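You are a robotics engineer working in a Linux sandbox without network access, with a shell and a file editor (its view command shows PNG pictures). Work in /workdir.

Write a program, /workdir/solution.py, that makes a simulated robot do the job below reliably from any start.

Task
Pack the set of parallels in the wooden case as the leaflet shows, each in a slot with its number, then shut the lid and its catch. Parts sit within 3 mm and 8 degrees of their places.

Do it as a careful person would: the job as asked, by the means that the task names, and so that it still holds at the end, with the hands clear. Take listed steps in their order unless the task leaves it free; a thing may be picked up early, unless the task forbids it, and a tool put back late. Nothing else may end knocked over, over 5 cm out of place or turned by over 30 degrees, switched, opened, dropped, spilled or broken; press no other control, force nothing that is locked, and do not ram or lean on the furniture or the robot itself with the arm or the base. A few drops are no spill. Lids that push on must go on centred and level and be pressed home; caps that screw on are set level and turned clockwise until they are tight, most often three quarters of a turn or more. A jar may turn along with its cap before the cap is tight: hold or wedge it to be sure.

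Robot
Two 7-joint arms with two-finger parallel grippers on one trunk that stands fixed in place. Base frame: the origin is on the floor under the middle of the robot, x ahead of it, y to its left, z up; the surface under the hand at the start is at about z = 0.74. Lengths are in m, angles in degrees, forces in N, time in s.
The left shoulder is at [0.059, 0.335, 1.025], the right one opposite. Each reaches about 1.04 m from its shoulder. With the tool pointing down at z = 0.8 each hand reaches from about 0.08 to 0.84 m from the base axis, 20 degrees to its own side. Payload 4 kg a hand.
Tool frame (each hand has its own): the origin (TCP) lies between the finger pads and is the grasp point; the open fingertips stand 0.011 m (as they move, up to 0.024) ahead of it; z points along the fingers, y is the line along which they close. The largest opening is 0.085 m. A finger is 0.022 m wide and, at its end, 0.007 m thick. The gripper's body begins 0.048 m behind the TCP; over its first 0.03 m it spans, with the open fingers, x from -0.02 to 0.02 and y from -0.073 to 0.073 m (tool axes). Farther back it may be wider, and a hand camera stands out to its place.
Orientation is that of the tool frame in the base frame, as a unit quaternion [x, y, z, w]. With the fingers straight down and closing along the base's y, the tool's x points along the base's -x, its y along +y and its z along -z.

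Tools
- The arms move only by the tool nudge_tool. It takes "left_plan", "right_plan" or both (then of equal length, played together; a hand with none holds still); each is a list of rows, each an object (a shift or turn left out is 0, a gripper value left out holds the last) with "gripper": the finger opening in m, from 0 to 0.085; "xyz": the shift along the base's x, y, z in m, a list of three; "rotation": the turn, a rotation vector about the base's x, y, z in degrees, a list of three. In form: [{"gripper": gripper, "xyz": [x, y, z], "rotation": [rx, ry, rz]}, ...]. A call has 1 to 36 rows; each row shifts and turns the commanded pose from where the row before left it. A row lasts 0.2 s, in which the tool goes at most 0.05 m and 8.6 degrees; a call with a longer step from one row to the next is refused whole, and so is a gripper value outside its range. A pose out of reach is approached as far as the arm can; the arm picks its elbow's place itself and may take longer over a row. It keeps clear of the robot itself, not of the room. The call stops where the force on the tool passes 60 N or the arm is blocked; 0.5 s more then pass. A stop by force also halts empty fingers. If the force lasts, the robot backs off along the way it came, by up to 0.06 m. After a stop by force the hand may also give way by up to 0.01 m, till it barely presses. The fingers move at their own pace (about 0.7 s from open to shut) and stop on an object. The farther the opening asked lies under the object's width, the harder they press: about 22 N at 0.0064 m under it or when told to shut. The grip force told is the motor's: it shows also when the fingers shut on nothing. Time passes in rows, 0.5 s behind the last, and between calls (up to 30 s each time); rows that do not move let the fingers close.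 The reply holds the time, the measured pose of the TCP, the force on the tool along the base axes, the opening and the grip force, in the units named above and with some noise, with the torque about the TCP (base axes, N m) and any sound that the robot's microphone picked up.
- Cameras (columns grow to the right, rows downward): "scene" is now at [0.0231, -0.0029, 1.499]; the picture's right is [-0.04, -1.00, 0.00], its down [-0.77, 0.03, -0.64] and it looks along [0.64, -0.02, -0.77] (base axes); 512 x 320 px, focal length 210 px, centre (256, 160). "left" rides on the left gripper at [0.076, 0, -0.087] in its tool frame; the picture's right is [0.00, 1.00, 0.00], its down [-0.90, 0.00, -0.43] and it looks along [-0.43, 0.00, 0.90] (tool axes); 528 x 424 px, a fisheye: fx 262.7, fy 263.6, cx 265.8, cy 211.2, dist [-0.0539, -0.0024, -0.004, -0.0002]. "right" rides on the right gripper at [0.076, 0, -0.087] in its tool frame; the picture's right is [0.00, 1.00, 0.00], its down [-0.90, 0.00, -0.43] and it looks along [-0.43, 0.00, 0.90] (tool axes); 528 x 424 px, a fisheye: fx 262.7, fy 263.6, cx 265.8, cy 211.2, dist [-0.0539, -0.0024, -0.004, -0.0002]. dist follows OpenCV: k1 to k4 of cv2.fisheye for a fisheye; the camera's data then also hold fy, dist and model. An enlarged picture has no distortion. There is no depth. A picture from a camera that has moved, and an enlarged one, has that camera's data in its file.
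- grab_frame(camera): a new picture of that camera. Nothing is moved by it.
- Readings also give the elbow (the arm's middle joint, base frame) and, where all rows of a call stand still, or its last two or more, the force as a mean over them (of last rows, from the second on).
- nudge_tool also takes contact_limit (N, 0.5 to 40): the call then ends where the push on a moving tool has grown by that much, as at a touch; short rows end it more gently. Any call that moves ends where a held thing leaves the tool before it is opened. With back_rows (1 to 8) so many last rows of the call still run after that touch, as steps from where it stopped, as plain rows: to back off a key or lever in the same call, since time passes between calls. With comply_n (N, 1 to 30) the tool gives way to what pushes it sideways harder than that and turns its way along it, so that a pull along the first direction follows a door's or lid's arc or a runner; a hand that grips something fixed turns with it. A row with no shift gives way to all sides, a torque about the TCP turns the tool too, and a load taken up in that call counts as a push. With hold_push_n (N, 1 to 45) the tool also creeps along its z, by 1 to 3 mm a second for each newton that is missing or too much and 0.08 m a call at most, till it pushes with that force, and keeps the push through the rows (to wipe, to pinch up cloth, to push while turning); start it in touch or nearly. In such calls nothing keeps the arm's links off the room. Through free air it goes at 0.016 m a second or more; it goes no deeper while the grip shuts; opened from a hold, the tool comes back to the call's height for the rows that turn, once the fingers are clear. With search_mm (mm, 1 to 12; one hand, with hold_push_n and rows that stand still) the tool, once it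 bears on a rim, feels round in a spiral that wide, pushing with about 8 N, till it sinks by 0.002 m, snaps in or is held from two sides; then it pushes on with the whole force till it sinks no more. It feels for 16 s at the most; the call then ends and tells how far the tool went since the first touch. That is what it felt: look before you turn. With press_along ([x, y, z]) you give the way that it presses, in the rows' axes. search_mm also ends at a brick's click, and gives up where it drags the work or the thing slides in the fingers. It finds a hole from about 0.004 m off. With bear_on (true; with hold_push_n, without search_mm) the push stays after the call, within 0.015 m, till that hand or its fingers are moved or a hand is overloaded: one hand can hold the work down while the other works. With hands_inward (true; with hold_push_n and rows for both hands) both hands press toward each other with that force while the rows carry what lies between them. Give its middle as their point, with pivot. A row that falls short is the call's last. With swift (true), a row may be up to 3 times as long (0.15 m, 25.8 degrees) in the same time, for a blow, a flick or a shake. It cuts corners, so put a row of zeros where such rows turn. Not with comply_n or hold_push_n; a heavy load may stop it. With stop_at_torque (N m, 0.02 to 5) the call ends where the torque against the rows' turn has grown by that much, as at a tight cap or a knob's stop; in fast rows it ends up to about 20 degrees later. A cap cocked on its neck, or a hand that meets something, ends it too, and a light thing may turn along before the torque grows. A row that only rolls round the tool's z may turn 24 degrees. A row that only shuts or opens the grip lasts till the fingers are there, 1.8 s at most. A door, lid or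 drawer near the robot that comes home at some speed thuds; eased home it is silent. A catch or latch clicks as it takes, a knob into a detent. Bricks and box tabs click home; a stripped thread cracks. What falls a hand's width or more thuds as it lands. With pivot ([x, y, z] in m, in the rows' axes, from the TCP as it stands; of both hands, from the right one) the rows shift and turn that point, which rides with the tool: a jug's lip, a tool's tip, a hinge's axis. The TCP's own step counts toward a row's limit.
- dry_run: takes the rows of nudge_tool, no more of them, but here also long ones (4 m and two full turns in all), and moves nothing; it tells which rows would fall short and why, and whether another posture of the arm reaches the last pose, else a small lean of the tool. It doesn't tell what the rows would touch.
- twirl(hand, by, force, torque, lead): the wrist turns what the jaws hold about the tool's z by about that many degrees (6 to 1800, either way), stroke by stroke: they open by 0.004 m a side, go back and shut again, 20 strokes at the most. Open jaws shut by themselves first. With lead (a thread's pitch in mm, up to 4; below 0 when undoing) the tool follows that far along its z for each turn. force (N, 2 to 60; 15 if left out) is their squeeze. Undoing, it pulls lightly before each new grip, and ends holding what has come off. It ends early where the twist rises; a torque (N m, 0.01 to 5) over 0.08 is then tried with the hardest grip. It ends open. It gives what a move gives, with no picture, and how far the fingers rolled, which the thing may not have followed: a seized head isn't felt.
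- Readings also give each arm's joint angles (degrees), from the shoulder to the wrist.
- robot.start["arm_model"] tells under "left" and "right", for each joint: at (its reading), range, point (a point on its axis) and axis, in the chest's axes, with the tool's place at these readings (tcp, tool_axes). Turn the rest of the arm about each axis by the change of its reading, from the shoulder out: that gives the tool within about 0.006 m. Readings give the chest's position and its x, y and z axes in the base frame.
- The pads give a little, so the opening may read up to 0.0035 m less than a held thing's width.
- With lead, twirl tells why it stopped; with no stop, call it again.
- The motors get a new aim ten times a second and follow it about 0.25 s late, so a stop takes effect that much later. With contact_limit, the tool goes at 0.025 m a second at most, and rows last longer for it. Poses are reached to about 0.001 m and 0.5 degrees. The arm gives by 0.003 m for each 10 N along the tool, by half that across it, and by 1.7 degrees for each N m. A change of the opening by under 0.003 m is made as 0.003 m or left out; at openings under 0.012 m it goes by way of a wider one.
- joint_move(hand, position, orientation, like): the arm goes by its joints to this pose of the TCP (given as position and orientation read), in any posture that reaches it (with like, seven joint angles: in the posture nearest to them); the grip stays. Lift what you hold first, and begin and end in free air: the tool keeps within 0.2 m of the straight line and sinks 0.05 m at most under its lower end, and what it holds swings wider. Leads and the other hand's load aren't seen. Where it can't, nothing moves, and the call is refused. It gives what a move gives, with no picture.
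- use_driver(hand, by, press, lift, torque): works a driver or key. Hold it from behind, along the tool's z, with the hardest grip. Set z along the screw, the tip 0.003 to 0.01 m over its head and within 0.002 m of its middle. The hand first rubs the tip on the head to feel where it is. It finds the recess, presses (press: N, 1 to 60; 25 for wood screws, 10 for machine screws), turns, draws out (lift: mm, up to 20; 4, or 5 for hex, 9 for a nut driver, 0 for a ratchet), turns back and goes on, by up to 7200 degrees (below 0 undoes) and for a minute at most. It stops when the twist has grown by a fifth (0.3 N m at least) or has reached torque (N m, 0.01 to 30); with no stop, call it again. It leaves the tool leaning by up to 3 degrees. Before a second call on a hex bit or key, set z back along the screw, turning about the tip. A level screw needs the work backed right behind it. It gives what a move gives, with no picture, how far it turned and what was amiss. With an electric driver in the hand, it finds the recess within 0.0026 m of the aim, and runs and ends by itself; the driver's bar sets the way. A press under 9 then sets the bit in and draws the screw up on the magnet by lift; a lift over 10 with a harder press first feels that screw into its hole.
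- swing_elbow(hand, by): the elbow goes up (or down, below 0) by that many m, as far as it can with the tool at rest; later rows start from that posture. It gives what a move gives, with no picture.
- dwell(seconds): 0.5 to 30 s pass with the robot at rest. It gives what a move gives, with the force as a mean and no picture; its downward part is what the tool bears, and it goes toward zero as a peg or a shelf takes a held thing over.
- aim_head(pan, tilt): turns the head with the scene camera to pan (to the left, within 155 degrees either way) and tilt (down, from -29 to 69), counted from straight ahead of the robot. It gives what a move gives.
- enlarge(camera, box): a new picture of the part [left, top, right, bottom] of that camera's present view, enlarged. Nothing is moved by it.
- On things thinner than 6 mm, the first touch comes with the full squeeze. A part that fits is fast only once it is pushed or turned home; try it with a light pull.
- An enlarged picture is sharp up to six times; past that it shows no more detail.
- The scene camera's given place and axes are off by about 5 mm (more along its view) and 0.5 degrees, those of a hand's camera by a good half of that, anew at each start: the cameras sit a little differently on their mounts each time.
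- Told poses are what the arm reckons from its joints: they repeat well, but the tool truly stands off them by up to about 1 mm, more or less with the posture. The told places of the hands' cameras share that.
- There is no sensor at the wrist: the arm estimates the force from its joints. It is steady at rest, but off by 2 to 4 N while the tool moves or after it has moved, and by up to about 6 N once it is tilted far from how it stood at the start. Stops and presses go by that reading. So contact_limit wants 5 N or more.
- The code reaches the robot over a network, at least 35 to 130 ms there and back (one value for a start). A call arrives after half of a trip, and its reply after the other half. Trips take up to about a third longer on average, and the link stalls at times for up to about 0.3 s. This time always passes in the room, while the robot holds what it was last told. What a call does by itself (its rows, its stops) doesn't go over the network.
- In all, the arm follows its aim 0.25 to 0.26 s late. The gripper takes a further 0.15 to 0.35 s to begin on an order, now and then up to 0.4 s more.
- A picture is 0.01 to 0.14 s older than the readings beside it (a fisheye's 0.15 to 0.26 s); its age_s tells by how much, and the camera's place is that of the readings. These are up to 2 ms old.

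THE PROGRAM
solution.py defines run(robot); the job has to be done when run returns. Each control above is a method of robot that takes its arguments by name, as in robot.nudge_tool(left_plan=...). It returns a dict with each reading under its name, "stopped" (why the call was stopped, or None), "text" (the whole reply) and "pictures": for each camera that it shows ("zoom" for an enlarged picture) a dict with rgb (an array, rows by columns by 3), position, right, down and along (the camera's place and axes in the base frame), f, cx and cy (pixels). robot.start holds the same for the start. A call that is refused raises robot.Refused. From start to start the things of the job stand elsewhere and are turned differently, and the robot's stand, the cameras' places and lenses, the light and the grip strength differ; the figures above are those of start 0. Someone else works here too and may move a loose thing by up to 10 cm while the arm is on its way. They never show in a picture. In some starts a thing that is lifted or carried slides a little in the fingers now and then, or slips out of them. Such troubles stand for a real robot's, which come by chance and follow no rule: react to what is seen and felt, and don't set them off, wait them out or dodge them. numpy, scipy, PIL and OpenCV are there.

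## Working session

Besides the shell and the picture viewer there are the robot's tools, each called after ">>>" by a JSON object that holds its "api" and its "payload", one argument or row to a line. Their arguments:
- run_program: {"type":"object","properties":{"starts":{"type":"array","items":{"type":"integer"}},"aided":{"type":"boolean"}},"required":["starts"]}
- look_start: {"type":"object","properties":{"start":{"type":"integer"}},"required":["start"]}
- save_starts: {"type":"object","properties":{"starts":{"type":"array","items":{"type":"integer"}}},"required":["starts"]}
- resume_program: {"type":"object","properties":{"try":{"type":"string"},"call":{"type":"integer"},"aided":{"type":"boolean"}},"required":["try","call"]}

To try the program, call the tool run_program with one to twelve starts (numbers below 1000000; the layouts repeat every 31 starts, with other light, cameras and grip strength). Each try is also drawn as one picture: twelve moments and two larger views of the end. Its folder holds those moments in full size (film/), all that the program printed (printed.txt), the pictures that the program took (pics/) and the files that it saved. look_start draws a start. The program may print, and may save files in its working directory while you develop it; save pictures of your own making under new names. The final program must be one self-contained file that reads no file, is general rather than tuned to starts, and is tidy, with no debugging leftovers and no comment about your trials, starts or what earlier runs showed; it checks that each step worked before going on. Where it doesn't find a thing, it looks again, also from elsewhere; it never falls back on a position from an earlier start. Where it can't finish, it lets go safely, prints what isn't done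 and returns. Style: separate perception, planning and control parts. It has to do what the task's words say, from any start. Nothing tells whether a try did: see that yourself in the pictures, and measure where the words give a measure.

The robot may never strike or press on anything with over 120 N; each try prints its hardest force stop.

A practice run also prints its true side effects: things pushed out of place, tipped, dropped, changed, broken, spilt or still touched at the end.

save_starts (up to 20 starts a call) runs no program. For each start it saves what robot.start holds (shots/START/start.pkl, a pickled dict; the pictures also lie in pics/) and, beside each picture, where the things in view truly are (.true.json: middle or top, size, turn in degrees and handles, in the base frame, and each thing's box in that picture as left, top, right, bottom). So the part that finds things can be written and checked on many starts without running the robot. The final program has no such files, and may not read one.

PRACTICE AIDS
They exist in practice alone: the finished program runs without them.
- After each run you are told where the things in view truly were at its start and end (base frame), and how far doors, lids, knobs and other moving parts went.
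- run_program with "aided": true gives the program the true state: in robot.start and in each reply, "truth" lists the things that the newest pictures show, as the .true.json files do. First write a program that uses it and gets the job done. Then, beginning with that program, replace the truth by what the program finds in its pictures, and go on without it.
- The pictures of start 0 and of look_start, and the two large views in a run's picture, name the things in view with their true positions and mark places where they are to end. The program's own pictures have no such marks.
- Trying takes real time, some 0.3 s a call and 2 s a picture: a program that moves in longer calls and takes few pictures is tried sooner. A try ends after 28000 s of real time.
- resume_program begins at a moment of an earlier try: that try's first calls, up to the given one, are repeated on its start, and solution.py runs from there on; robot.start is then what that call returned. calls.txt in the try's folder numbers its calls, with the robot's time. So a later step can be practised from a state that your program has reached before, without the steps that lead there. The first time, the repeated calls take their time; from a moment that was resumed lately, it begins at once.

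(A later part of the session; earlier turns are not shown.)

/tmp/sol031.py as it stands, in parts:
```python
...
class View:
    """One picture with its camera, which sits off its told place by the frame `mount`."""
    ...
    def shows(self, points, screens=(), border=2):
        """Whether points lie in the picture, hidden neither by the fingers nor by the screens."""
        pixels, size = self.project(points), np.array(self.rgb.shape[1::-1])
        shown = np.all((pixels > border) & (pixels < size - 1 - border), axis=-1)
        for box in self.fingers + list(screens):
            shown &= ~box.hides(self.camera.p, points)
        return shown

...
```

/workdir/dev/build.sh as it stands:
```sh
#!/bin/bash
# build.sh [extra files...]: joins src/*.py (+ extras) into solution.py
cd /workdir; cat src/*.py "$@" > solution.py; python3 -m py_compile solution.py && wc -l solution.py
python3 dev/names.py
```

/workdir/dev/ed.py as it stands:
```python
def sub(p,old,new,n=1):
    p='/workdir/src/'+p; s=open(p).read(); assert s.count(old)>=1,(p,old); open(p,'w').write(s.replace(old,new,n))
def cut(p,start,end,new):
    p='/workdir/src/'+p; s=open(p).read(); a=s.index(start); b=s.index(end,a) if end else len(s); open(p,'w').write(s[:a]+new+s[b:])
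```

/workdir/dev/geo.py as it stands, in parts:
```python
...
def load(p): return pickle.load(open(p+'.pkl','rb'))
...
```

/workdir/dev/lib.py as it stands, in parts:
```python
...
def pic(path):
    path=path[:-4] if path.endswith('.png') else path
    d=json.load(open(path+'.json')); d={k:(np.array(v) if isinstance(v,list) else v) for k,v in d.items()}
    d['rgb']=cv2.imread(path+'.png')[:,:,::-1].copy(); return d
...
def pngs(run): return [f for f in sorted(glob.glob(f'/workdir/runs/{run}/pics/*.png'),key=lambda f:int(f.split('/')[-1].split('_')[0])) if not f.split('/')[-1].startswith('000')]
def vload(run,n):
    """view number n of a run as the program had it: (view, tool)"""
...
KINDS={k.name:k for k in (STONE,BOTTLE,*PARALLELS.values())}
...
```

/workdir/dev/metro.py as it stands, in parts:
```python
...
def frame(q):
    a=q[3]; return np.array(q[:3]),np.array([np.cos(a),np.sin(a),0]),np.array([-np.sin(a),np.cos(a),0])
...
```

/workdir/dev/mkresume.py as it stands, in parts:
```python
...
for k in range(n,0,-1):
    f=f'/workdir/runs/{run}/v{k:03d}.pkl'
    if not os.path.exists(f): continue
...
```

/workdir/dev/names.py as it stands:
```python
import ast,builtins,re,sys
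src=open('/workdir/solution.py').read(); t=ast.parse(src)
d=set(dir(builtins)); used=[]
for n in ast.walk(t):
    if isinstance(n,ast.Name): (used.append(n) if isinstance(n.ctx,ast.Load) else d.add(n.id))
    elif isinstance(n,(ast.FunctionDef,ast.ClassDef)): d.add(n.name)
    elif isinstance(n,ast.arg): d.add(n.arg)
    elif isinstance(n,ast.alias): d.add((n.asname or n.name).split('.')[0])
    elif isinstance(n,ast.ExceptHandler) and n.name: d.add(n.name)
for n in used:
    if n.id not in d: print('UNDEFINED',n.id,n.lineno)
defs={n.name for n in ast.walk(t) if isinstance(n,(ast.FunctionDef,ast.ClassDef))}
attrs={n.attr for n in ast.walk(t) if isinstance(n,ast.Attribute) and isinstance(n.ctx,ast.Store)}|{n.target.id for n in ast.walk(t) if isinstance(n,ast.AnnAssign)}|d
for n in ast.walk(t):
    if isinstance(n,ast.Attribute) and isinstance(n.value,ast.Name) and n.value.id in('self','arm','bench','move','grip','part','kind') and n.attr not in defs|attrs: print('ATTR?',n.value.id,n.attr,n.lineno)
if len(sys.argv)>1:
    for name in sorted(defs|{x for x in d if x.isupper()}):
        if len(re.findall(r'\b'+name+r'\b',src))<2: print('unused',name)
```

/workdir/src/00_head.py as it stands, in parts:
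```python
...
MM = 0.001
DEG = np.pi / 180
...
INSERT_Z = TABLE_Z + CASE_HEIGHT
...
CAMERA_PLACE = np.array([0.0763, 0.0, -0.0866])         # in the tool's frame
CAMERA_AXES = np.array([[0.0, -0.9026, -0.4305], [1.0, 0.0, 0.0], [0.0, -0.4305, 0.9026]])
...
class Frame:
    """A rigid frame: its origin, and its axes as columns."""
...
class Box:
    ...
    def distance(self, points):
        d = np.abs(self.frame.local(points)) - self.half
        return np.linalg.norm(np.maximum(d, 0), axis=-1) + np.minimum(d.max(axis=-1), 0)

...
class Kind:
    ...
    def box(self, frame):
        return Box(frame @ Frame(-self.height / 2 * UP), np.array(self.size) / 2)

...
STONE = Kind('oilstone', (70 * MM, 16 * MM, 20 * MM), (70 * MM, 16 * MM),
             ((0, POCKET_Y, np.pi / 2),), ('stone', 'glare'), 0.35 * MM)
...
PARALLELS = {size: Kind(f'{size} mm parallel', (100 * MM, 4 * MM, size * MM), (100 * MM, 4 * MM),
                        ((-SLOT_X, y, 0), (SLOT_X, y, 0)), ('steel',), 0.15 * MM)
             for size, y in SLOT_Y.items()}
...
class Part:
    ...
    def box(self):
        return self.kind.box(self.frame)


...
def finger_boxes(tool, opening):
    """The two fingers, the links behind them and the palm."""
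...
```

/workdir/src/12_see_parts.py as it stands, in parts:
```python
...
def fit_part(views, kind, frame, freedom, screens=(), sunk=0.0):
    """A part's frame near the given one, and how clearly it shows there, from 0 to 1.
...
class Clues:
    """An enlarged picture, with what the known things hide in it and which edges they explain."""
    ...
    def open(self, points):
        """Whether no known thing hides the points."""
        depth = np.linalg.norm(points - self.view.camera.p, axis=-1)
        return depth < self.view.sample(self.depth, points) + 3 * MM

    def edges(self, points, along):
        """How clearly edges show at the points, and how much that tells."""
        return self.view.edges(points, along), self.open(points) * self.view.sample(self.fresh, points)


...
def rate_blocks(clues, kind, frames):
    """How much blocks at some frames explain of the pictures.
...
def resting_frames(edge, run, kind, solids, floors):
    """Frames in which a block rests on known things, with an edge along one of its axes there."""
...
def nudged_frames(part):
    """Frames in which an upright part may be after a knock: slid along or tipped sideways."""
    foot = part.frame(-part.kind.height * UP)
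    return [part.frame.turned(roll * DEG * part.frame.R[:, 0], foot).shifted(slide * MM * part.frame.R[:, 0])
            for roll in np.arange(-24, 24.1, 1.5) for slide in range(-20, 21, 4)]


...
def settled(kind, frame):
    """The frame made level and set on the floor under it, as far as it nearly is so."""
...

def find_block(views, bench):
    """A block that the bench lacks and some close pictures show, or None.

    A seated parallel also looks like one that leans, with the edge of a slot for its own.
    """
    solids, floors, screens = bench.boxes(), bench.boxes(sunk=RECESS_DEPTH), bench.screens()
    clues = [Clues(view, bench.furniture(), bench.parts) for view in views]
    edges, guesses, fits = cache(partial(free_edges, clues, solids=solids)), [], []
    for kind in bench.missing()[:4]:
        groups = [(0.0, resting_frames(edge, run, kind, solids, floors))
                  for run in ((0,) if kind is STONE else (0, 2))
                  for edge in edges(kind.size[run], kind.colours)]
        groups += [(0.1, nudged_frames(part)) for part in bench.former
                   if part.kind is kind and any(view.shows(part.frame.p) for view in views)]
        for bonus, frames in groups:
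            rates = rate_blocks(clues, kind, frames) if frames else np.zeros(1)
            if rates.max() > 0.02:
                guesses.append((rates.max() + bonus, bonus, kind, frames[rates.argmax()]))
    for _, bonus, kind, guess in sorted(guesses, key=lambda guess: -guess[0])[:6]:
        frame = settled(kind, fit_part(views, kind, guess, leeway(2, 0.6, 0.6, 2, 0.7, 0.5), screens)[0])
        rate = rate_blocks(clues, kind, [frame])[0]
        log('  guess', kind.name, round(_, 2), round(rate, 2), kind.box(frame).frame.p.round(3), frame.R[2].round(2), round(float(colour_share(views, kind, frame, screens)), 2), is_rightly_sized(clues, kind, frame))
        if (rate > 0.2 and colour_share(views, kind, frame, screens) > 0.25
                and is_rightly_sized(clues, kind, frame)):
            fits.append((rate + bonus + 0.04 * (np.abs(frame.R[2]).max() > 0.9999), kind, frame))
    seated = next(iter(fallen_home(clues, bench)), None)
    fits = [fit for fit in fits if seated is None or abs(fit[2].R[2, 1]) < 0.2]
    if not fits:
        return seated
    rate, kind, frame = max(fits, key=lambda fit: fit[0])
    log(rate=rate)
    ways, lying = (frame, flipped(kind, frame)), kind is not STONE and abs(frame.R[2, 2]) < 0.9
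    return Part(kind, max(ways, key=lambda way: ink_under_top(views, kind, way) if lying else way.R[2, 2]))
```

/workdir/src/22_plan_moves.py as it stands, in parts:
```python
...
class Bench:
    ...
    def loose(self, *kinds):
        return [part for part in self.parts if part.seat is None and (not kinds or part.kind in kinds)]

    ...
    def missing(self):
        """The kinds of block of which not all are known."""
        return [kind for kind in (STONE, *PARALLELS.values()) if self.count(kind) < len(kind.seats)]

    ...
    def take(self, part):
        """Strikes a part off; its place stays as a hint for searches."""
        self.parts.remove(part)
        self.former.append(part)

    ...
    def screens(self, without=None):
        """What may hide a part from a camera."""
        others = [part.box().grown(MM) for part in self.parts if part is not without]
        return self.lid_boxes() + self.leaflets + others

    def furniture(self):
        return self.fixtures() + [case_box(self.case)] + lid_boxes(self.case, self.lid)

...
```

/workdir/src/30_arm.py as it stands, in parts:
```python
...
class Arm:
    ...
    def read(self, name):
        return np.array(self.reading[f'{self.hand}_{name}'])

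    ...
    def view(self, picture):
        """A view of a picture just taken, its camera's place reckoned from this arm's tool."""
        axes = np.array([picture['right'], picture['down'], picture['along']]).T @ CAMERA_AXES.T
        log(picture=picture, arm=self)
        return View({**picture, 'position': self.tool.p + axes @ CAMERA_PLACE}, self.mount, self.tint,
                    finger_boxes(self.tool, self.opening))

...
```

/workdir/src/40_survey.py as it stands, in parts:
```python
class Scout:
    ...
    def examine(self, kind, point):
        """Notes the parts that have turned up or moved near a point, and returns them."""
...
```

View /workdir/pics/a.png

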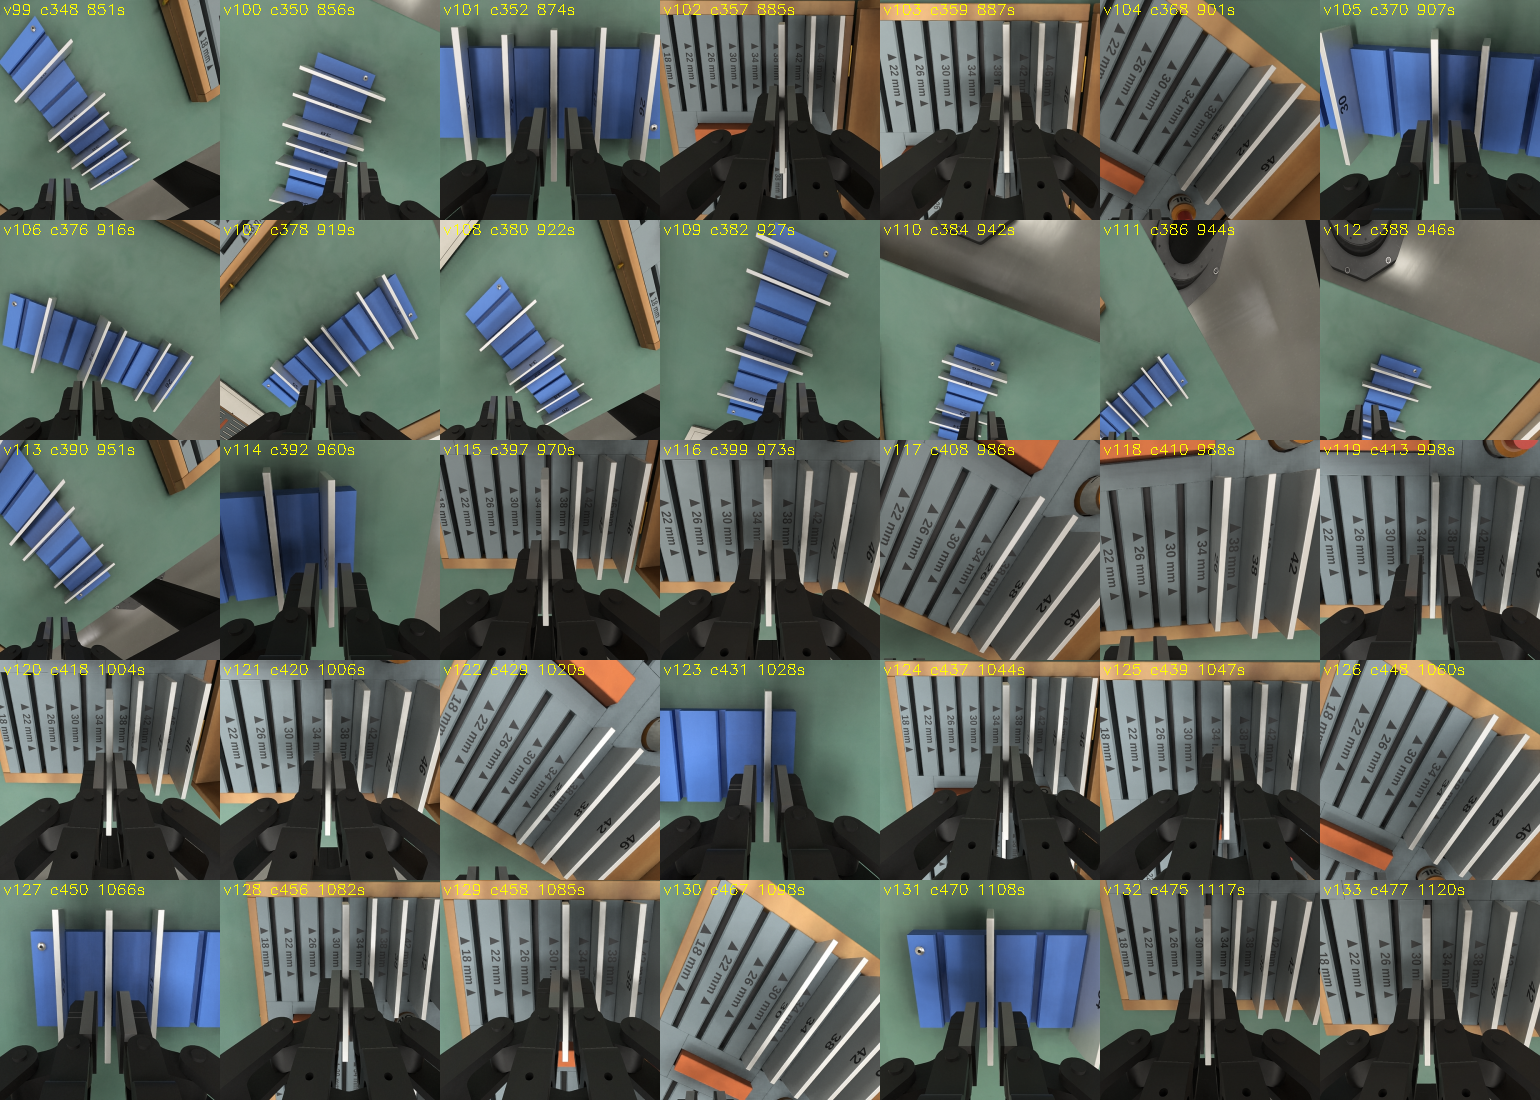

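```bash
cd /workdir && cat > dev/cfg.py <<'E'

TIME_LIMIT = 1150.0
E
dev/build.sh dev/log.py dev/cfg.py; cat dev/lib.py
```

```text
2806 solution.py
ATTR? arm shape 1175
import sys,json,glob,pickle,cv2,numpy as np
np.set_printoptions(precision=4,suppress=True,linewidth=200)
for f in sorted(glob.glob('/workdir/src/*.py')): exec(compile(open(f).read(),f,'exec'))
def pic(path):
    path=path[:-4] if path.endswith('.png') else path
    d=json.load(open(path+'.json')); d={k:(np.array(v) if isinstance(v,list) else v) for k,v in d.items()}
    d['rgb']=cv2.imread(path+'.png')[:,:,::-1].copy(); return d
def draw_box(im,view,box,col=(0,0,255),s=1):
    c=np.array(list(itertools.product(*[(-h,h) for h in box.half])))
    for i in range(8):
        for j in range(i):
            if (c[i]!=c[j]).sum()==1:
                u=(view.project(box.frame(np.linspace(c[i],c[j],12)))+0.5)*s-0.5
                cv2.polylines(im,[(u*16).astype(np.int32)],False,col,1,cv2.LINE_AA,4)
def bgr(view,s=1): return cv2.resize(view.rgb[:,:,::-1].copy(),None,fx=s,fy=s,interpolation=cv2.INTER_CUBIC)
def log(*a,**k):
    if 'fit' in k: globals()['DEBUG']=k['fit']
def show(frame):
    return None if frame is None else np.r_[frame.p / MM, Rotation.from_matrix(frame.R).as_rotvec(degrees=True)].round(2).tolist()
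def pngs(run): return [f for f in sorted(glob.glob(f'/workdir/runs/{run}/pics/*.png'),key=lambda f:int(f.split('/')[-1].split('_')[0])) if not f.split('/')[-1].startswith('000')]
def vload(run,n):
    """view number n of a run as the program had it: (view, tool)"""
    meta,hand,tool,mount,tint,*more=pickle.load(open(f'/workdir/runs/{run}/v{n:03d}.pkl','rb')); tool=Frame(*tool)
    axes=np.array([meta['right'],meta['down'],meta['along']]).T@CAMERA_AXES.T
    p={**meta,'rgb':cv2.imread(pngs(run)[n-1])[:,:,::-1].copy(),'position':tool.p+axes@CAMERA_PLACE}
    v=View(p,Frame(*mount),tint,finger_boxes(tool,more[0] if more else 0.085)); v.bench=v.load=None
    if more and more[1]:
        d=more[1]; racks=[Frame(*r) for r in d['racks']]
        v.bench=Bench(Box(Frame(d['top'][0]),d['top'][1]),racks,[Box(Frame(p,R),h) for p,R,h in d.get('leaflets',[])],Frame(*d['case']),[Part(KINDS[k],Frame(p,R),s) for k,p,R,s in d['parts']],d['lid'])
    if more and more[2]: v.load=Part(KINDS[more[2][0]],Frame(*more[2][1:]))
    return v,tool
KINDS={k.name:k for k in (STONE,BOTTLE,*PARALLELS.values())}
def draw_fit(im,view,s=1,k=0):
    outlines,frame,sup=DEBUG; o=outlines[k]; sup=sup[sum(len(x) for x in outlines[:k]):]
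    for p,v in zip(view.project(frame(o[:,0])),sup): cv2.circle(im,tuple((((p+.5)*s-.5)*16).astype(int)),24,(0,int(255*min(1,v*2)),int(255*max(0,1-v*2))),-1,cv2.LINE_AA,4)
def run_tint(run,hand):
    v=View(pic(f'/workdir/runs/{run}/pics/000_{hand}')); v.fingers=finger_boxes(v.told@Frame(CAMERA_PLACE,CAMERA_AXES).inverse(),0.085)
    return bench_tint(v)
def vload2(run,n):
    """like vload, with the tint worked out anew"""
    v,tool=vload(run,n); v.hand=pickle.load(open(f'/workdir/runs/{run}/v{n:03d}.pkl','rb'))[1]; v.tint=run_tint(run,v.hand); return v,tool
```

>>> {"api": "run_program", "payload": {
  "starts": [297]
}}

```text
start 297: the program ran to its end; ended at 846 s after 409 calls; force stops 0; side effects: none; picture: runs/040_start297/film.png
truly, at the start (base frame, m): wooden case middle [0.638, -0.013, 0.754], turned 179.0 degrees; steel parallel middle [0.486, 0.245, 0.76], turned -90.0 degrees; steel parallel middle [0.518, 0.245, 0.756], turned -90.0 degrees; steel parallel middle [0.55, 0.245, 0.766], turned -90.0 degrees; steel parallel middle [0.582, 0.245, 0.758], turned -90.0 degrees; steel parallel middle [0.614, 0.245, 0.764], turned -90.0 degrees; steel parallel middle [0.646, 0.245, 0.77], turned -90.0 degrees; steel parallel middle [0.678, 0.245, 0.762], turned -90.0 degrees; steel parallel middle [0.71, 0.245, 0.768], turned -90.0 degrees; steel parallel middle [0.486, -0.295, 0.758], turned -90.0 degrees; steel parallel middle [0.518, -0.295, 0.762], turned -90.0 degrees; steel parallel middle [0.55, -0.295, 0.756], turned -90.0 degrees; steel parallel middle [0.582, -0.295, 0.768], turned -90.0 degrees; steel parallel middle [0.614, -0.295, 0.76], turned -90.0 degrees; steel parallel middle [0.646, -0.295, 0.766],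 turned -90.0 degrees; steel parallel middle [0.678, -0.295, 0.77], turned -90.0 degrees
truly, at the end (base frame, m): wooden case middle [0.638, -0.013, 0.754], turned 179.0 degrees; steel parallel middle [0.565, 0.019, 0.773], turned -1.0 degrees; steel parallel middle [0.714, 0.061, 0.769], turned -1.0 degrees; steel parallel middle [0.564, -0.047, 0.779], turned -1.0 degrees; steel parallel middle [0.714, 0.039, 0.771], turned -1.0 degrees; steel parallel middle [0.565, -0.025, 0.777], turned -1.0 degrees; steel parallel middle [0.564, -0.091, 0.783], turned -1.0 degrees; steel parallel middle [0.565, -0.003, 0.775], turned -1.0 degrees; steel parallel middle [0.564, -0.07, 0.781], turned -1.0 degrees; oil phial middle [0.638, -0.068, 0.782], turned -124.0 degrees; deburring stone middle [0.639, 0.014, 0.77], turned -1.0 degrees; light module middle [0.513, -0.55, 0.761], turned -90.0 degrees; light module middle [0.513, -0.64, 0.761], turned -90.0 degrees; light module middle [0.608, -0.55, 0.761], turned -90.0 degrees; guide bar middle [0.603, 0.559, 0.746], turned 0.0 degrees; light module middle [0.608, -0.64, 0.761], turned -90.0 degrees
```

```bash
cd /workdir && cp final/solution_039.py solution.py && grep "TAKE 3[48]" runs/040_start297/log.txt; cat runs/039_start297/pics/$(ls runs/039_start297/pics | grep "^37" | grep json | head -1); ls runs/039_start297/pics | grep "^3[789]"; grep CAL runs/040_start297/log.txt
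```

```text
 361.3 v046 TAKE 38 mm parallel right [-0.3, -0.0, -0.0, -0.0, -0.0, 0.0] 0.77 cost 1.13 grip [-4.2, 0.0, 3.6]
 405.0 v050 TAKE 38 mm parallel left [0.6, -0.0, -0.2, 0.0, -0.0, 0.0] 0.66 cost 1.03 grip [0.0, 0.0, 3.9]
 434.3 v054 TAKE 34 mm parallel left [0.5, 0.3, -0.1, -0.0, -0.0, 0.1] 0.67 cost 1.18 grip [0.0, 0.0, 3.9]
 467.9 v058 TAKE 34 mm parallel right [-0.2, 0.1, -0.2, -0.0, -0.0, -0.2] 0.63 cost 1.35 grip [-4.2, 0.0, 3.6]
{"position": [0.6397, -0.0474, 0.9159], "right": [-0.0116, -0.9999, 0.0012], "down": [-0.9023, 0.011, 0.4309], "along": [-0.4309, 0.0038, -0.9024], "f": 490.7, "cx": 295.8, "cy": 178.0, "age_s": 0.202}370_zoom.json
370_zoom.png
380_zoom.json
380_zoom.png
383_zoom.json
383_zoom.png
389_zoom.json
389_zoom.png
391_zoom.json
391_zoom.png
393_zoom.json
393_zoom.png
395_zoom.json
395_zoom.png
398_zoom.json
398_zoom.png
  30.4 v005 CAL left [ 1.3834  0.2738 -1.6167] [0.1524 0.0271 0.0049] [ 0.6387 -0.0144  0.768 ] 179.44038311439593
  46.2 v007 CAL right [-1.9663  0.8556 -3.3627] [ 0.3285 -0.0794 -0.123 ] [ 0.638  -0.0147  0.768 ] 179.37404993193553
```

```bash
cd /workdir && export OMP_NUM_THREADS=1 && cat > dev/r297.py <<'E'
exec(open('/workdir/dev/lib.py').read())
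def fview(run,n,like,opening):
    """view n of a run without log, with mount and tint from view `like` = (run, n)"""
    meta,hand,tool,mount,tint,*_=pickle.load(open(f'/workdir/runs/{like[0]}/v{like[1]:03d}.pkl','rb'))
    p=pic(pngs(run)[n-1]); axes=np.array([p['right'],p['down'],p['along']]).T@CAMERA_AXES.T
    R=Rotation.from_matrix(axes).as_matrix(); tool=Frame(p['position']-R@CAMERA_PLACE,R)
    return View(p,Frame(*mount),tint,finger_boxes(tool,opening))
def scene297():
    b=vload('040_start297',54)[0].bench
    part=min(b.loose(PARALLELS[34]),key=lambda p:-p.frame.p[1]); b.take(part)
    V=lambda ns:[fview('039_start297',n,('040_start297',54),0.007) for n in ns]
    return b,part,V(range(106,110)),V(range(110,114))
def desc(p): return (p.kind.name[:2],(p.frame.p/MM).round(1).tolist(),p.frame.R[2].round(2).tolist(),round(p.frame.yaw/DEG),p.seat)
class Fake(Scout):
    def __init__(s,b): s.bench=b
    def views_around(s,point): return s.views
E
cat > /tmp/t.py <<'E'
exec(open('/workdir/dev/r297.py').read())
def log(*a,**k):
    if a: print(*a)
b,part,A,B=scene297()
print([desc(p) for p in b.loose()],desc(part))
clues=[Clues(v,b.furniture(),[]) for v in A]
for p in b.loose()+[part]:
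    if p.frame.p[1]>0: print(desc(p),rate_blocks(clues,p.kind,[p.frame]),[bool(v.shows(p.frame.p,b.screens(without=p),40)) for v in A])
f=Fake(b); f.views=A
r=f.examine(PARALLELS[34],part.frame.p); print([desc(p) for p in r])
f.views=B
r=f.examine(PARALLELS[34],r[0].box().frame.p); print([desc(p) for p in r])
print([desc(p) for p in b.loose()])
E
python3 /tmp/t.py
```

```text
[('30', [677.9, 246.3, 777.0], [0.0, 0.0, 1.0], 90, None), ('22', [582.3, 245.8, 769.0], [0.0, 0.0, 1.0], 90, None), ('18', [518.5, 245.4, 765.0], [0.0, 0.0, 1.0], 90, None), ('26', [614.3, -294.3, 773.0], [0.0, 0.0, 1.0], 90, None), ('34', [710.2, -294.1, 781.0], [0.0, 0.0, 1.0], 90, None), ('30', [518.6, -294.7, 777.0], [0.0, 0.0, 1.0], 90, None), ('18', [550.5, -294.5, 765.0], [0.0, 0.0, 1.0], 90, None), ('22', [486.7, -294.8, 769.0], [0.0, 0.0, 1.0], 90, None), ('26', [485.8, 245.8, 773.0], [-0.0, 0.0, 1.0], 90, None)] ('34', [614.0, 245.9, 781.0], [0.0, 0.0, 1.0], 90, None)
('30', [677.9, 246.3, 777.0], [0.0, 0.0, 1.0], 90, None) [0.096] [True, True, True, True]
('22', [582.3, 245.8, 769.0], [0.0, 0.0, 1.0], 90, None) [0.2118] [True, True, True, True]
('18', [518.5, 245.4, 765.0], [0.0, 0.0, 1.0], 90, None) [0.3202] [True, True, True, True]
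('26', [485.8, 245.8, 773.0], [-0.0, 0.0, 1.0], 90, None) [-0.133] [True, True, True, True]
('34', [614.0, 245.9, 781.0], [0.0, 0.0, 1.0], 90, None) [-0.1946] [True, True, True, True]
  guess 26 mm parallel 0.51 0.51 [0.611 0.248 0.766] [ 0.   -0.22  0.98] 0.94 True
  guess 26 mm parallel 0.49 0.51 [0.611 0.248 0.766] [-0.    0.22  0.98] 0.94 True
  guess 34 mm parallel 0.42 0.42 [0.612 0.248 0.762] [ 0.   -0.22  0.98] 0.94 True
  guess 34 mm parallel 0.41 0.39 [0.611 0.248 0.763] [ 0.   -0.21  0.98] 0.84 True
  guess 30 mm parallel 0.4 0.4 [0.612 0.248 0.764] [ 0.   -0.25  0.97] 0.94 False
  guess 34 mm parallel 0.4 0.43 [0.612 0.248 0.762] [-0.    0.22  0.98] 0.94 True
  guess 30 mm parallel 0.34 0.3 [0.679 0.248 0.762] [ 0. -0.  1.] 0.63 True
  guess 30 mm parallel 0.32 0.28 [0.679 0.248 0.762] [0. 0. 1.] 0.6 True
  guess 30 mm parallel 0.31 0.27 [0.679 0.248 0.762] [-0.  0.  1.] 0.58 True
  guess 30 mm parallel 0.31 0.28 [0.679 0.248 0.762] [ 0. -0.  1.] 0.59 True
  guess 30 mm parallel 0.28 0.3 [0.477 0.251 0.761] [0.   0.67 0.75] 0.7 True
  guess 34 mm parallel 0.28 0.29 [0.477 0.251 0.758] [-0.    0.59  0.81] 0.7 True
  guess 34 mm parallel 0.28 0.29 [0.477 0.251 0.758] [-0.    0.59  0.81] 0.7 True
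  guess 34 mm parallel 0.28 0.3 [0.476 0.251 0.758] [-0.   -0.59  0.81] 0.72 True
  guess 34 mm parallel 0.16 0.16 [0.576 0.082 0.788] [ 0.01  0.21 -0.98] 0.0 True
  guess 34 mm parallel 0.15 0.29 [0.476 0.25  0.758] [-0.02  0.59  0.81] 0.71 True
  guess 34 mm parallel 0.15 0.1 [0.561 0.085 0.761] [ 0.  0. -1.] 0.01 True
  guess 34 mm parallel 0.14 0.14 [0.591 0.081 0.787] [ 0.01  0.21 -0.98] 0.0 True
FOUND 34 mm parallel near [0.614  0.2459] 4 moved ['30', '26']
[('34', [466.3, 250.7, 743.9], [-0.0, 0.59, -0.81], -90, None), ('26', [608.0, 247.5, 779.0], [0.0, -0.22, 0.98], 90, None), ('30', [679.0, 247.6, 777.0], [0.0, -0.0, 1.0], 90, None), ('30', [677.9, 246.3, 777.0], [0.0, 0.0, 1.0], 90, None), ('26', [485.8, 245.8, 773.0], [-0.0, 0.0, 1.0], 90, None)]
  guess 34 mm parallel 0.37 0.32 [0.483 0.251 0.755] [-0.    0.22 -0.97] 0.85 True
  guess 34 mm parallel 0.24 0.23 [0.5   0.251 0.762] [-0.    0.78  0.63] 0.05 True
  guess 34 mm parallel 0.23 0.23 [0.499 0.251 0.763] [-0.   -0.78  0.63] 0.05 True
  guess 34 mm parallel 0.21 0.21 [0.527 0.506 0.752] [-0.   -0.89 -0.45] 0.01 True
  guess 34 mm parallel 0.2 0.19 [0.501 0.251 0.759] [-0.02 -0.78  0.63] 0.01 True
  guess 34 mm parallel 0.17 0.17 [0.525 0.504 0.754] [ 0.01 -0.84 -0.54] 0.02 True
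FOUND 34 mm parallel near [0.4764 0.2507] 4 moved []
[('34', [487.0, 251.0, 771.7], [-0.0, -0.22, 0.97], -90, None)]
[('22', [582.3, 245.8, 769.0], [0.0, 0.0, 1.0], 90, None), ('18', [518.5, 245.4, 765.0], [0.0, 0.0, 1.0], 90, None), ('26', [614.3, -294.3, 773.0], [0.0, 0.0, 1.0], 90, None), ('34', [710.2, -294.1, 781.0], [0.0, 0.0, 1.0], 90, None), ('30', [518.6, -294.7, 777.0], [0.0, 0.0, 1.0], 90, None), ('18', [550.5, -294.5, 765.0], [0.0, 0.0, 1.0], 90, None), ('22', [486.7, -294.8, 769.0], [0.0, 0.0, 1.0], 90, None), ('26', [608.0, 247.5, 779.0], [0.0, -0.22, 0.98], 90, None), ('30', [679.0, 247.6, 777.0], [0.0, -0.0, 1.0], 90, None), ('34', [487.0, 251.0, 771.7], [-0.0, -0.22, 0.97], -90, None)]
```

```bash
cd /workdir && cat dev/scenes.py | head -60; cat dev/ed.py; ls /tmp/*.py | head -30; grep -l "FOUND" runs/*/log.txt | wc -l; grep -h "FOUND" runs/03*/log.txt | grep -v "moved \[\]" | wc -l
```

```text
# scenes(): the searches of harness runs, with the truth of the searched kind
exec(open('/workdir/dev/lib.py').read())
import re,ast,time
def scenes(*runs):
    for pat in runs:
        for d in sorted(glob.glob(f'/workdir/runs/{pat}*')):
            run=d.split('/')[-1]
            for l in open(d+'/log.txt'):
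                m=re.match(r'\s*([\d.]+) v(\d+) FOUND (.*) near \[\s*(\S+)\s+(\S+?)\s*\] (\d+) .* TRUE (.*)',l)
                if m and float(m[1])>121:
                    n,c=int(m[2]),int(m[6]); yield run,list(range(n-c+1,n+1)),KINDS[m[3]],np.array([float(m[4]),float(m[5]),INSERT_Z]),ast.literal_eval(m[7])
if __name__=='__main__' and sys.argv[0].endswith('scenes.py'):
    for run,ns,kind,near,truth in scenes(*sys.argv[1:]):
        b=vload(run,ns[-1])[0].bench
        t=[t for t in truth if all(np.linalg.norm(p.box().frame.p-t[0])>0.003 for p in b.parts if p.kind is kind)]
        t=sorted(t,key=lambda t:np.linalg.norm((t[0]-near)[:2]))[:1]
        print(run[4:],ns[-1],kind.name[:6],t and (round(np.linalg.norm((t[0][0]-near)[:2])*1000),t[0][0][2],t[0][2]),end=' | ')
def sub(p,old,new,n=1):
    p='/workdir/src/'+p; s=open(p).read(); assert s.count(old)>=1,(p,old); open(p,'w').write(s.replace(old,new,n))
def cut(p,start,end,new):
    p='/workdir/src/'+p; s=open(p).read(); a=s.index(start); b=s.index(end,a) if end else len(s); open(p,'w').write(s[:a]+new+s[b:])
/tmp/a.py
/tmp/c.py
/tmp/e.py
/tmp/e1.py
/tmp/e2.py
/tmp/e3.py
/tmp/e4.py
/tmp/e5.py
/tmp/e6.py
/tmp/e7.py
/tmp/fix.py
/tmp/l.py
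/tmp/l2.py
/tmp/p1.py
/tmp/p2.py
/tmp/s1.py
/tmp/sol031.py
/tmp/t.py
/tmp/t1.py
/tmp/t10.py
/tmp/t10s.py
/tmp/t11.py
/tmp/t12.py
/tmp/t13.py
/tmp/t14.py
/tmp/t15.py
/tmp/t16.py
/tmp/t17.py
/tmp/t18.py
/tmp/t19.py
111
12
```

```bash
cd /workdir && export OMP_NUM_THREADS=1 && cat > /tmp/e.py <<'E'
exec(open('/workdir/dev/ed.py').read())
sub('12_see_parts.py','''def find_block(views, bench):''','''def kinship(bench, kind, frame):
    """A bonus for a block about where one of its kind was, and a penalty where another lost one was.

    A parallel in a groove looks like a lower one on the groove's edge, so their past must tell.
    """
    middle = kind.box(frame).frame.p
    before = {part.kind for part in bench.former if part.box().distance(middle) < 8 * MM
              and np.abs(np.diag(part.frame.R.T @ frame.R)).min() > np.cos(30 * DEG)}
    return 0.1 if kind in before else -0.1 * bool(before & set(bench.missing()))


def find_block(views, bench):''')
cut('12_see_parts.py','''        groups = [(0.0, resting_frames''','''        frame = settled(kind, fit_part(views, kind, guess''','''        groups = [resting_frames(edge, run, kind, solids, floors)
                  for run in ((0,) if kind is STONE else (0, 2))
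                  for edge in edges(kind.size[run], kind.colours)]
        groups += [nudged_frames(part) for part in bench.former
                   if part.kind is kind and any(view.shows(part.frame.p) for view in views)]
        for frames in filter(None, groups):
            rates = rate_blocks(clues, kind, frames)
            guess = frames[rates.argmax()]
            if rates.max() > 0.02:
                guesses.append((rates.max() + kinship(bench, kind, guess), kind, guess))
    for _, kind, guess in sorted(guesses, key=lambda guess: -guess[0])[:6]:
''')
sub('12_see_parts.py','''            fits.append((rate + bonus + 0.04 * (np.abs(frame.R[2]).max() > 0.9999), kind, frame))''','''            is_level = np.abs(frame.R[2]).max() > 0.9999
            fits.append((rate + kinship(bench, kind, frame) + 0.04 * is_level, kind, frame))''')
E
python3 /tmp/e.py; sed -i 's/^f.views=B/f.views=B; print([desc(p) for p in b.loose() if p.frame.p[1]>0])/; s/r\[0\].box().frame.p); print/r[-1].box().frame.p); print/' /tmp/t.py; python3 /tmp/t.py | tail -n +7
```

```text
  guess 34 mm parallel 0.52 0.42 [0.612 0.248 0.762] [ 0.   -0.22  0.98] 0.94 True
  guess 34 mm parallel 0.5 0.43 [0.612 0.248 0.762] [-0.    0.22  0.98] 0.94 True
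  guess 26 mm parallel 0.44 0.23 [0.486 0.251 0.76 ] [-0. -0.  1.] 0.58 True
  guess 30 mm parallel 0.42 0.28 [0.679 0.248 0.762] [0. 0. 1.] 0.6 True
  guess 30 mm parallel 0.41 0.27 [0.679 0.248 0.762] [-0.  0.  1.] 0.58 True
  guess 34 mm parallel 0.41 0.39 [0.611 0.248 0.763] [ 0.   -0.21  0.98] 0.84 True
  guess 26 mm parallel 0.44 0.23 [0.486 0.251 0.76 ] [-0. -0.  1.] 0.58 True
  guess 30 mm parallel 0.42 0.28 [0.679 0.248 0.762] [0. 0. 1.] 0.6 True
  guess 30 mm parallel 0.41 0.27 [0.679 0.248 0.762] [-0.  0.  1.] 0.58 True
  guess 30 mm parallel 0.41 0.28 [0.679 0.248 0.762] [ 0. -0.  1.] 0.59 True
  guess 26 mm parallel 0.39 0.11 [0.486 0.251 0.76 ] [-0.  0.  1.] 0.48 False
  guess 30 mm parallel 0.34 0.3 [0.679 0.248 0.762] [ 0. -0.  1.] 0.63 True
  guess 26 mm parallel 0.44 0.23 [0.486 0.251 0.76 ] [-0. -0.  1.] 0.58 True
  guess 26 mm parallel 0.39 0.11 [0.486 0.251 0.76 ] [-0.  0.  1.] 0.48 False
  guess 26 mm parallel 0.33 0.22 [0.488 0.25  0.765] [-0.  0.  1.] 0.37 True
  guess 26 mm parallel 0.3 0.31 [0.487 0.251 0.76 ] [ 0. -0.  1.] 0.67 True
  guess 26 mm parallel 0.29 0.32 [0.477 0.251 0.762] [-0.   -0.71  0.71] 0.72 True
  guess 26 mm parallel 0.22 0.21 [0.485 0.251 0.762] [-0.04 -0.2   0.98] 0.61 False
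FOUND 34 mm parallel near [0.614  0.2459] 4 moved ['30', '26']
[('34', [608.0, 247.5, 779.0], [-0.0, 0.22, 0.98], -90, None), ('30', [679.0, 247.6, 777.0], [0.0, -0.0, 1.0], 90, None), ('26', [486.9, 250.6, 773.0], [0.0, -0.0, 1.0], 90, None), ('30', [677.9, 246.3, 777.0], [0.0, 0.0, 1.0], 90, None), ('26', [485.8, 245.8, 773.0], [-0.0, 0.0, 1.0], 90, None)]
[('22', [582.3, 245.8, 769.0], [0.0, 0.0, 1.0], 90, None), ('18', [518.5, 245.4, 765.0], [0.0, 0.0, 1.0], 90, None), ('34', [608.0, 247.5, 779.0], [-0.0, 0.22, 0.98], -90, None), ('30', [679.0, 247.6, 777.0], [0.0, -0.0, 1.0], 90, None), ('26', [486.9, 250.6, 773.0], [0.0, -0.0, 1.0], 90, None)]
FOUND 34 mm parallel near [0.4858 0.2458] 4 moved []
[]
[('22', [582.3, 245.8, 769.0], [0.0, 0.0, 1.0], 90, None), ('18', [518.5, 245.4, 765.0], [0.0, 0.0, 1.0], 90, None), ('26', [614.3, -294.3, 773.0], [0.0, 0.0, 1.0], 90, None), ('34', [710.2, -294.1, 781.0], [0.0, 0.0, 1.0], 90, None), ('30', [518.6, -294.7, 777.0], [0.0, 0.0, 1.0], 90, None), ('18', [550.5, -294.5, 765.0], [0.0, 0.0, 1.0], 90, None), ('22', [486.7, -294.8, 769.0], [0.0, 0.0, 1.0], 90, None), ('34', [608.0, 247.5, 779.0], [-0.0, 0.22, 0.98], -90, None), ('30', [679.0, 247.6, 777.0], [0.0, -0.0, 1.0], 90, None), ('26', [486.9, 250.6, 773.0], [0.0, -0.0, 1.0], 90, None)]
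```

```bash
cd /workdir && export OMP_NUM_THREADS=1 && cat > dev/regress.py <<'E'
# regress.py SRC RUN... : replays the logged searches with the sources in SRC
import sys,re
src=sys.argv[1]
exec(open('/workdir/dev/lib.py').read().replace("/workdir/src/",f"/workdir/{src}/"))
class Fake(Scout):
    def __init__(s,b): s.bench=b
    def views_around(s,point): return s.views
def desc(p): return (p.kind.name[:2],(p.box().frame.p/MM).round().tolist(),np.abs(p.frame.R[2]).round(1).tolist(),p.seat)
def former(run,n,b):
    seen={}
    for k in range(1,n):
        d=pickle.load(open(f'/workdir/runs/{run}/v{k:03d}.pkl','rb'))[6]
        for name,p,R,s in (d['parts'] if d else []):
            if s is None: seen[(name,tuple(p.round(4)))]=Part(KINDS[name],Frame(p,R))
    now={(p.kind.name,tuple(p.frame.p.round(4))) for p in b.parts}
    return [p for key,p in seen.items() if key not in now]
for pat in sys.argv[2:]:
    for d in sorted(glob.glob(f'/workdir/runs/{pat}*')):
        run=d.split('/')[-1]
        for l in open(d+'/log.txt'):
            m=re.match(r'\s*([\d.]+) v(\d+) FOUND (.*) near \[\s*(\S+)\s+(\S+?)\s*\] (\d+) ',l)
            if m and 'parallel' in m[3]:
                n,c=int(m[2]),int(m[6]); views=[vload(run,k)[0] for k in range(n-c+1,n+1)]
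                b=views[-1].bench; b.former=former(run,n,b); f=Fake(b); f.views=views; k=len(b.parts)
                r=f.examine(KINDS[m[3]],np.array([float(m[4]),float(m[5]),INSERT_Z]))
                print(run,n,[desc(p) for p in r],flush=True)
E
rm -rf new_src; cp -r src new_src; (nohup sh -c "python3 dev/regress.py old_src_038 038 037 036 033 032 > /tmp/reg_old.txt 2>&1; python3 dev/regress.py new_src 038 037 036 033 032 > /tmp/reg_new.txt 2>&1" >/dev/null 2>&1 &); dev/build.sh dev/log.py; python3 dev/final.py
```

```text
2817 solution.py
ATTR? arm shape 1188
2754 lines
unused __call__
unused __matmul__
```

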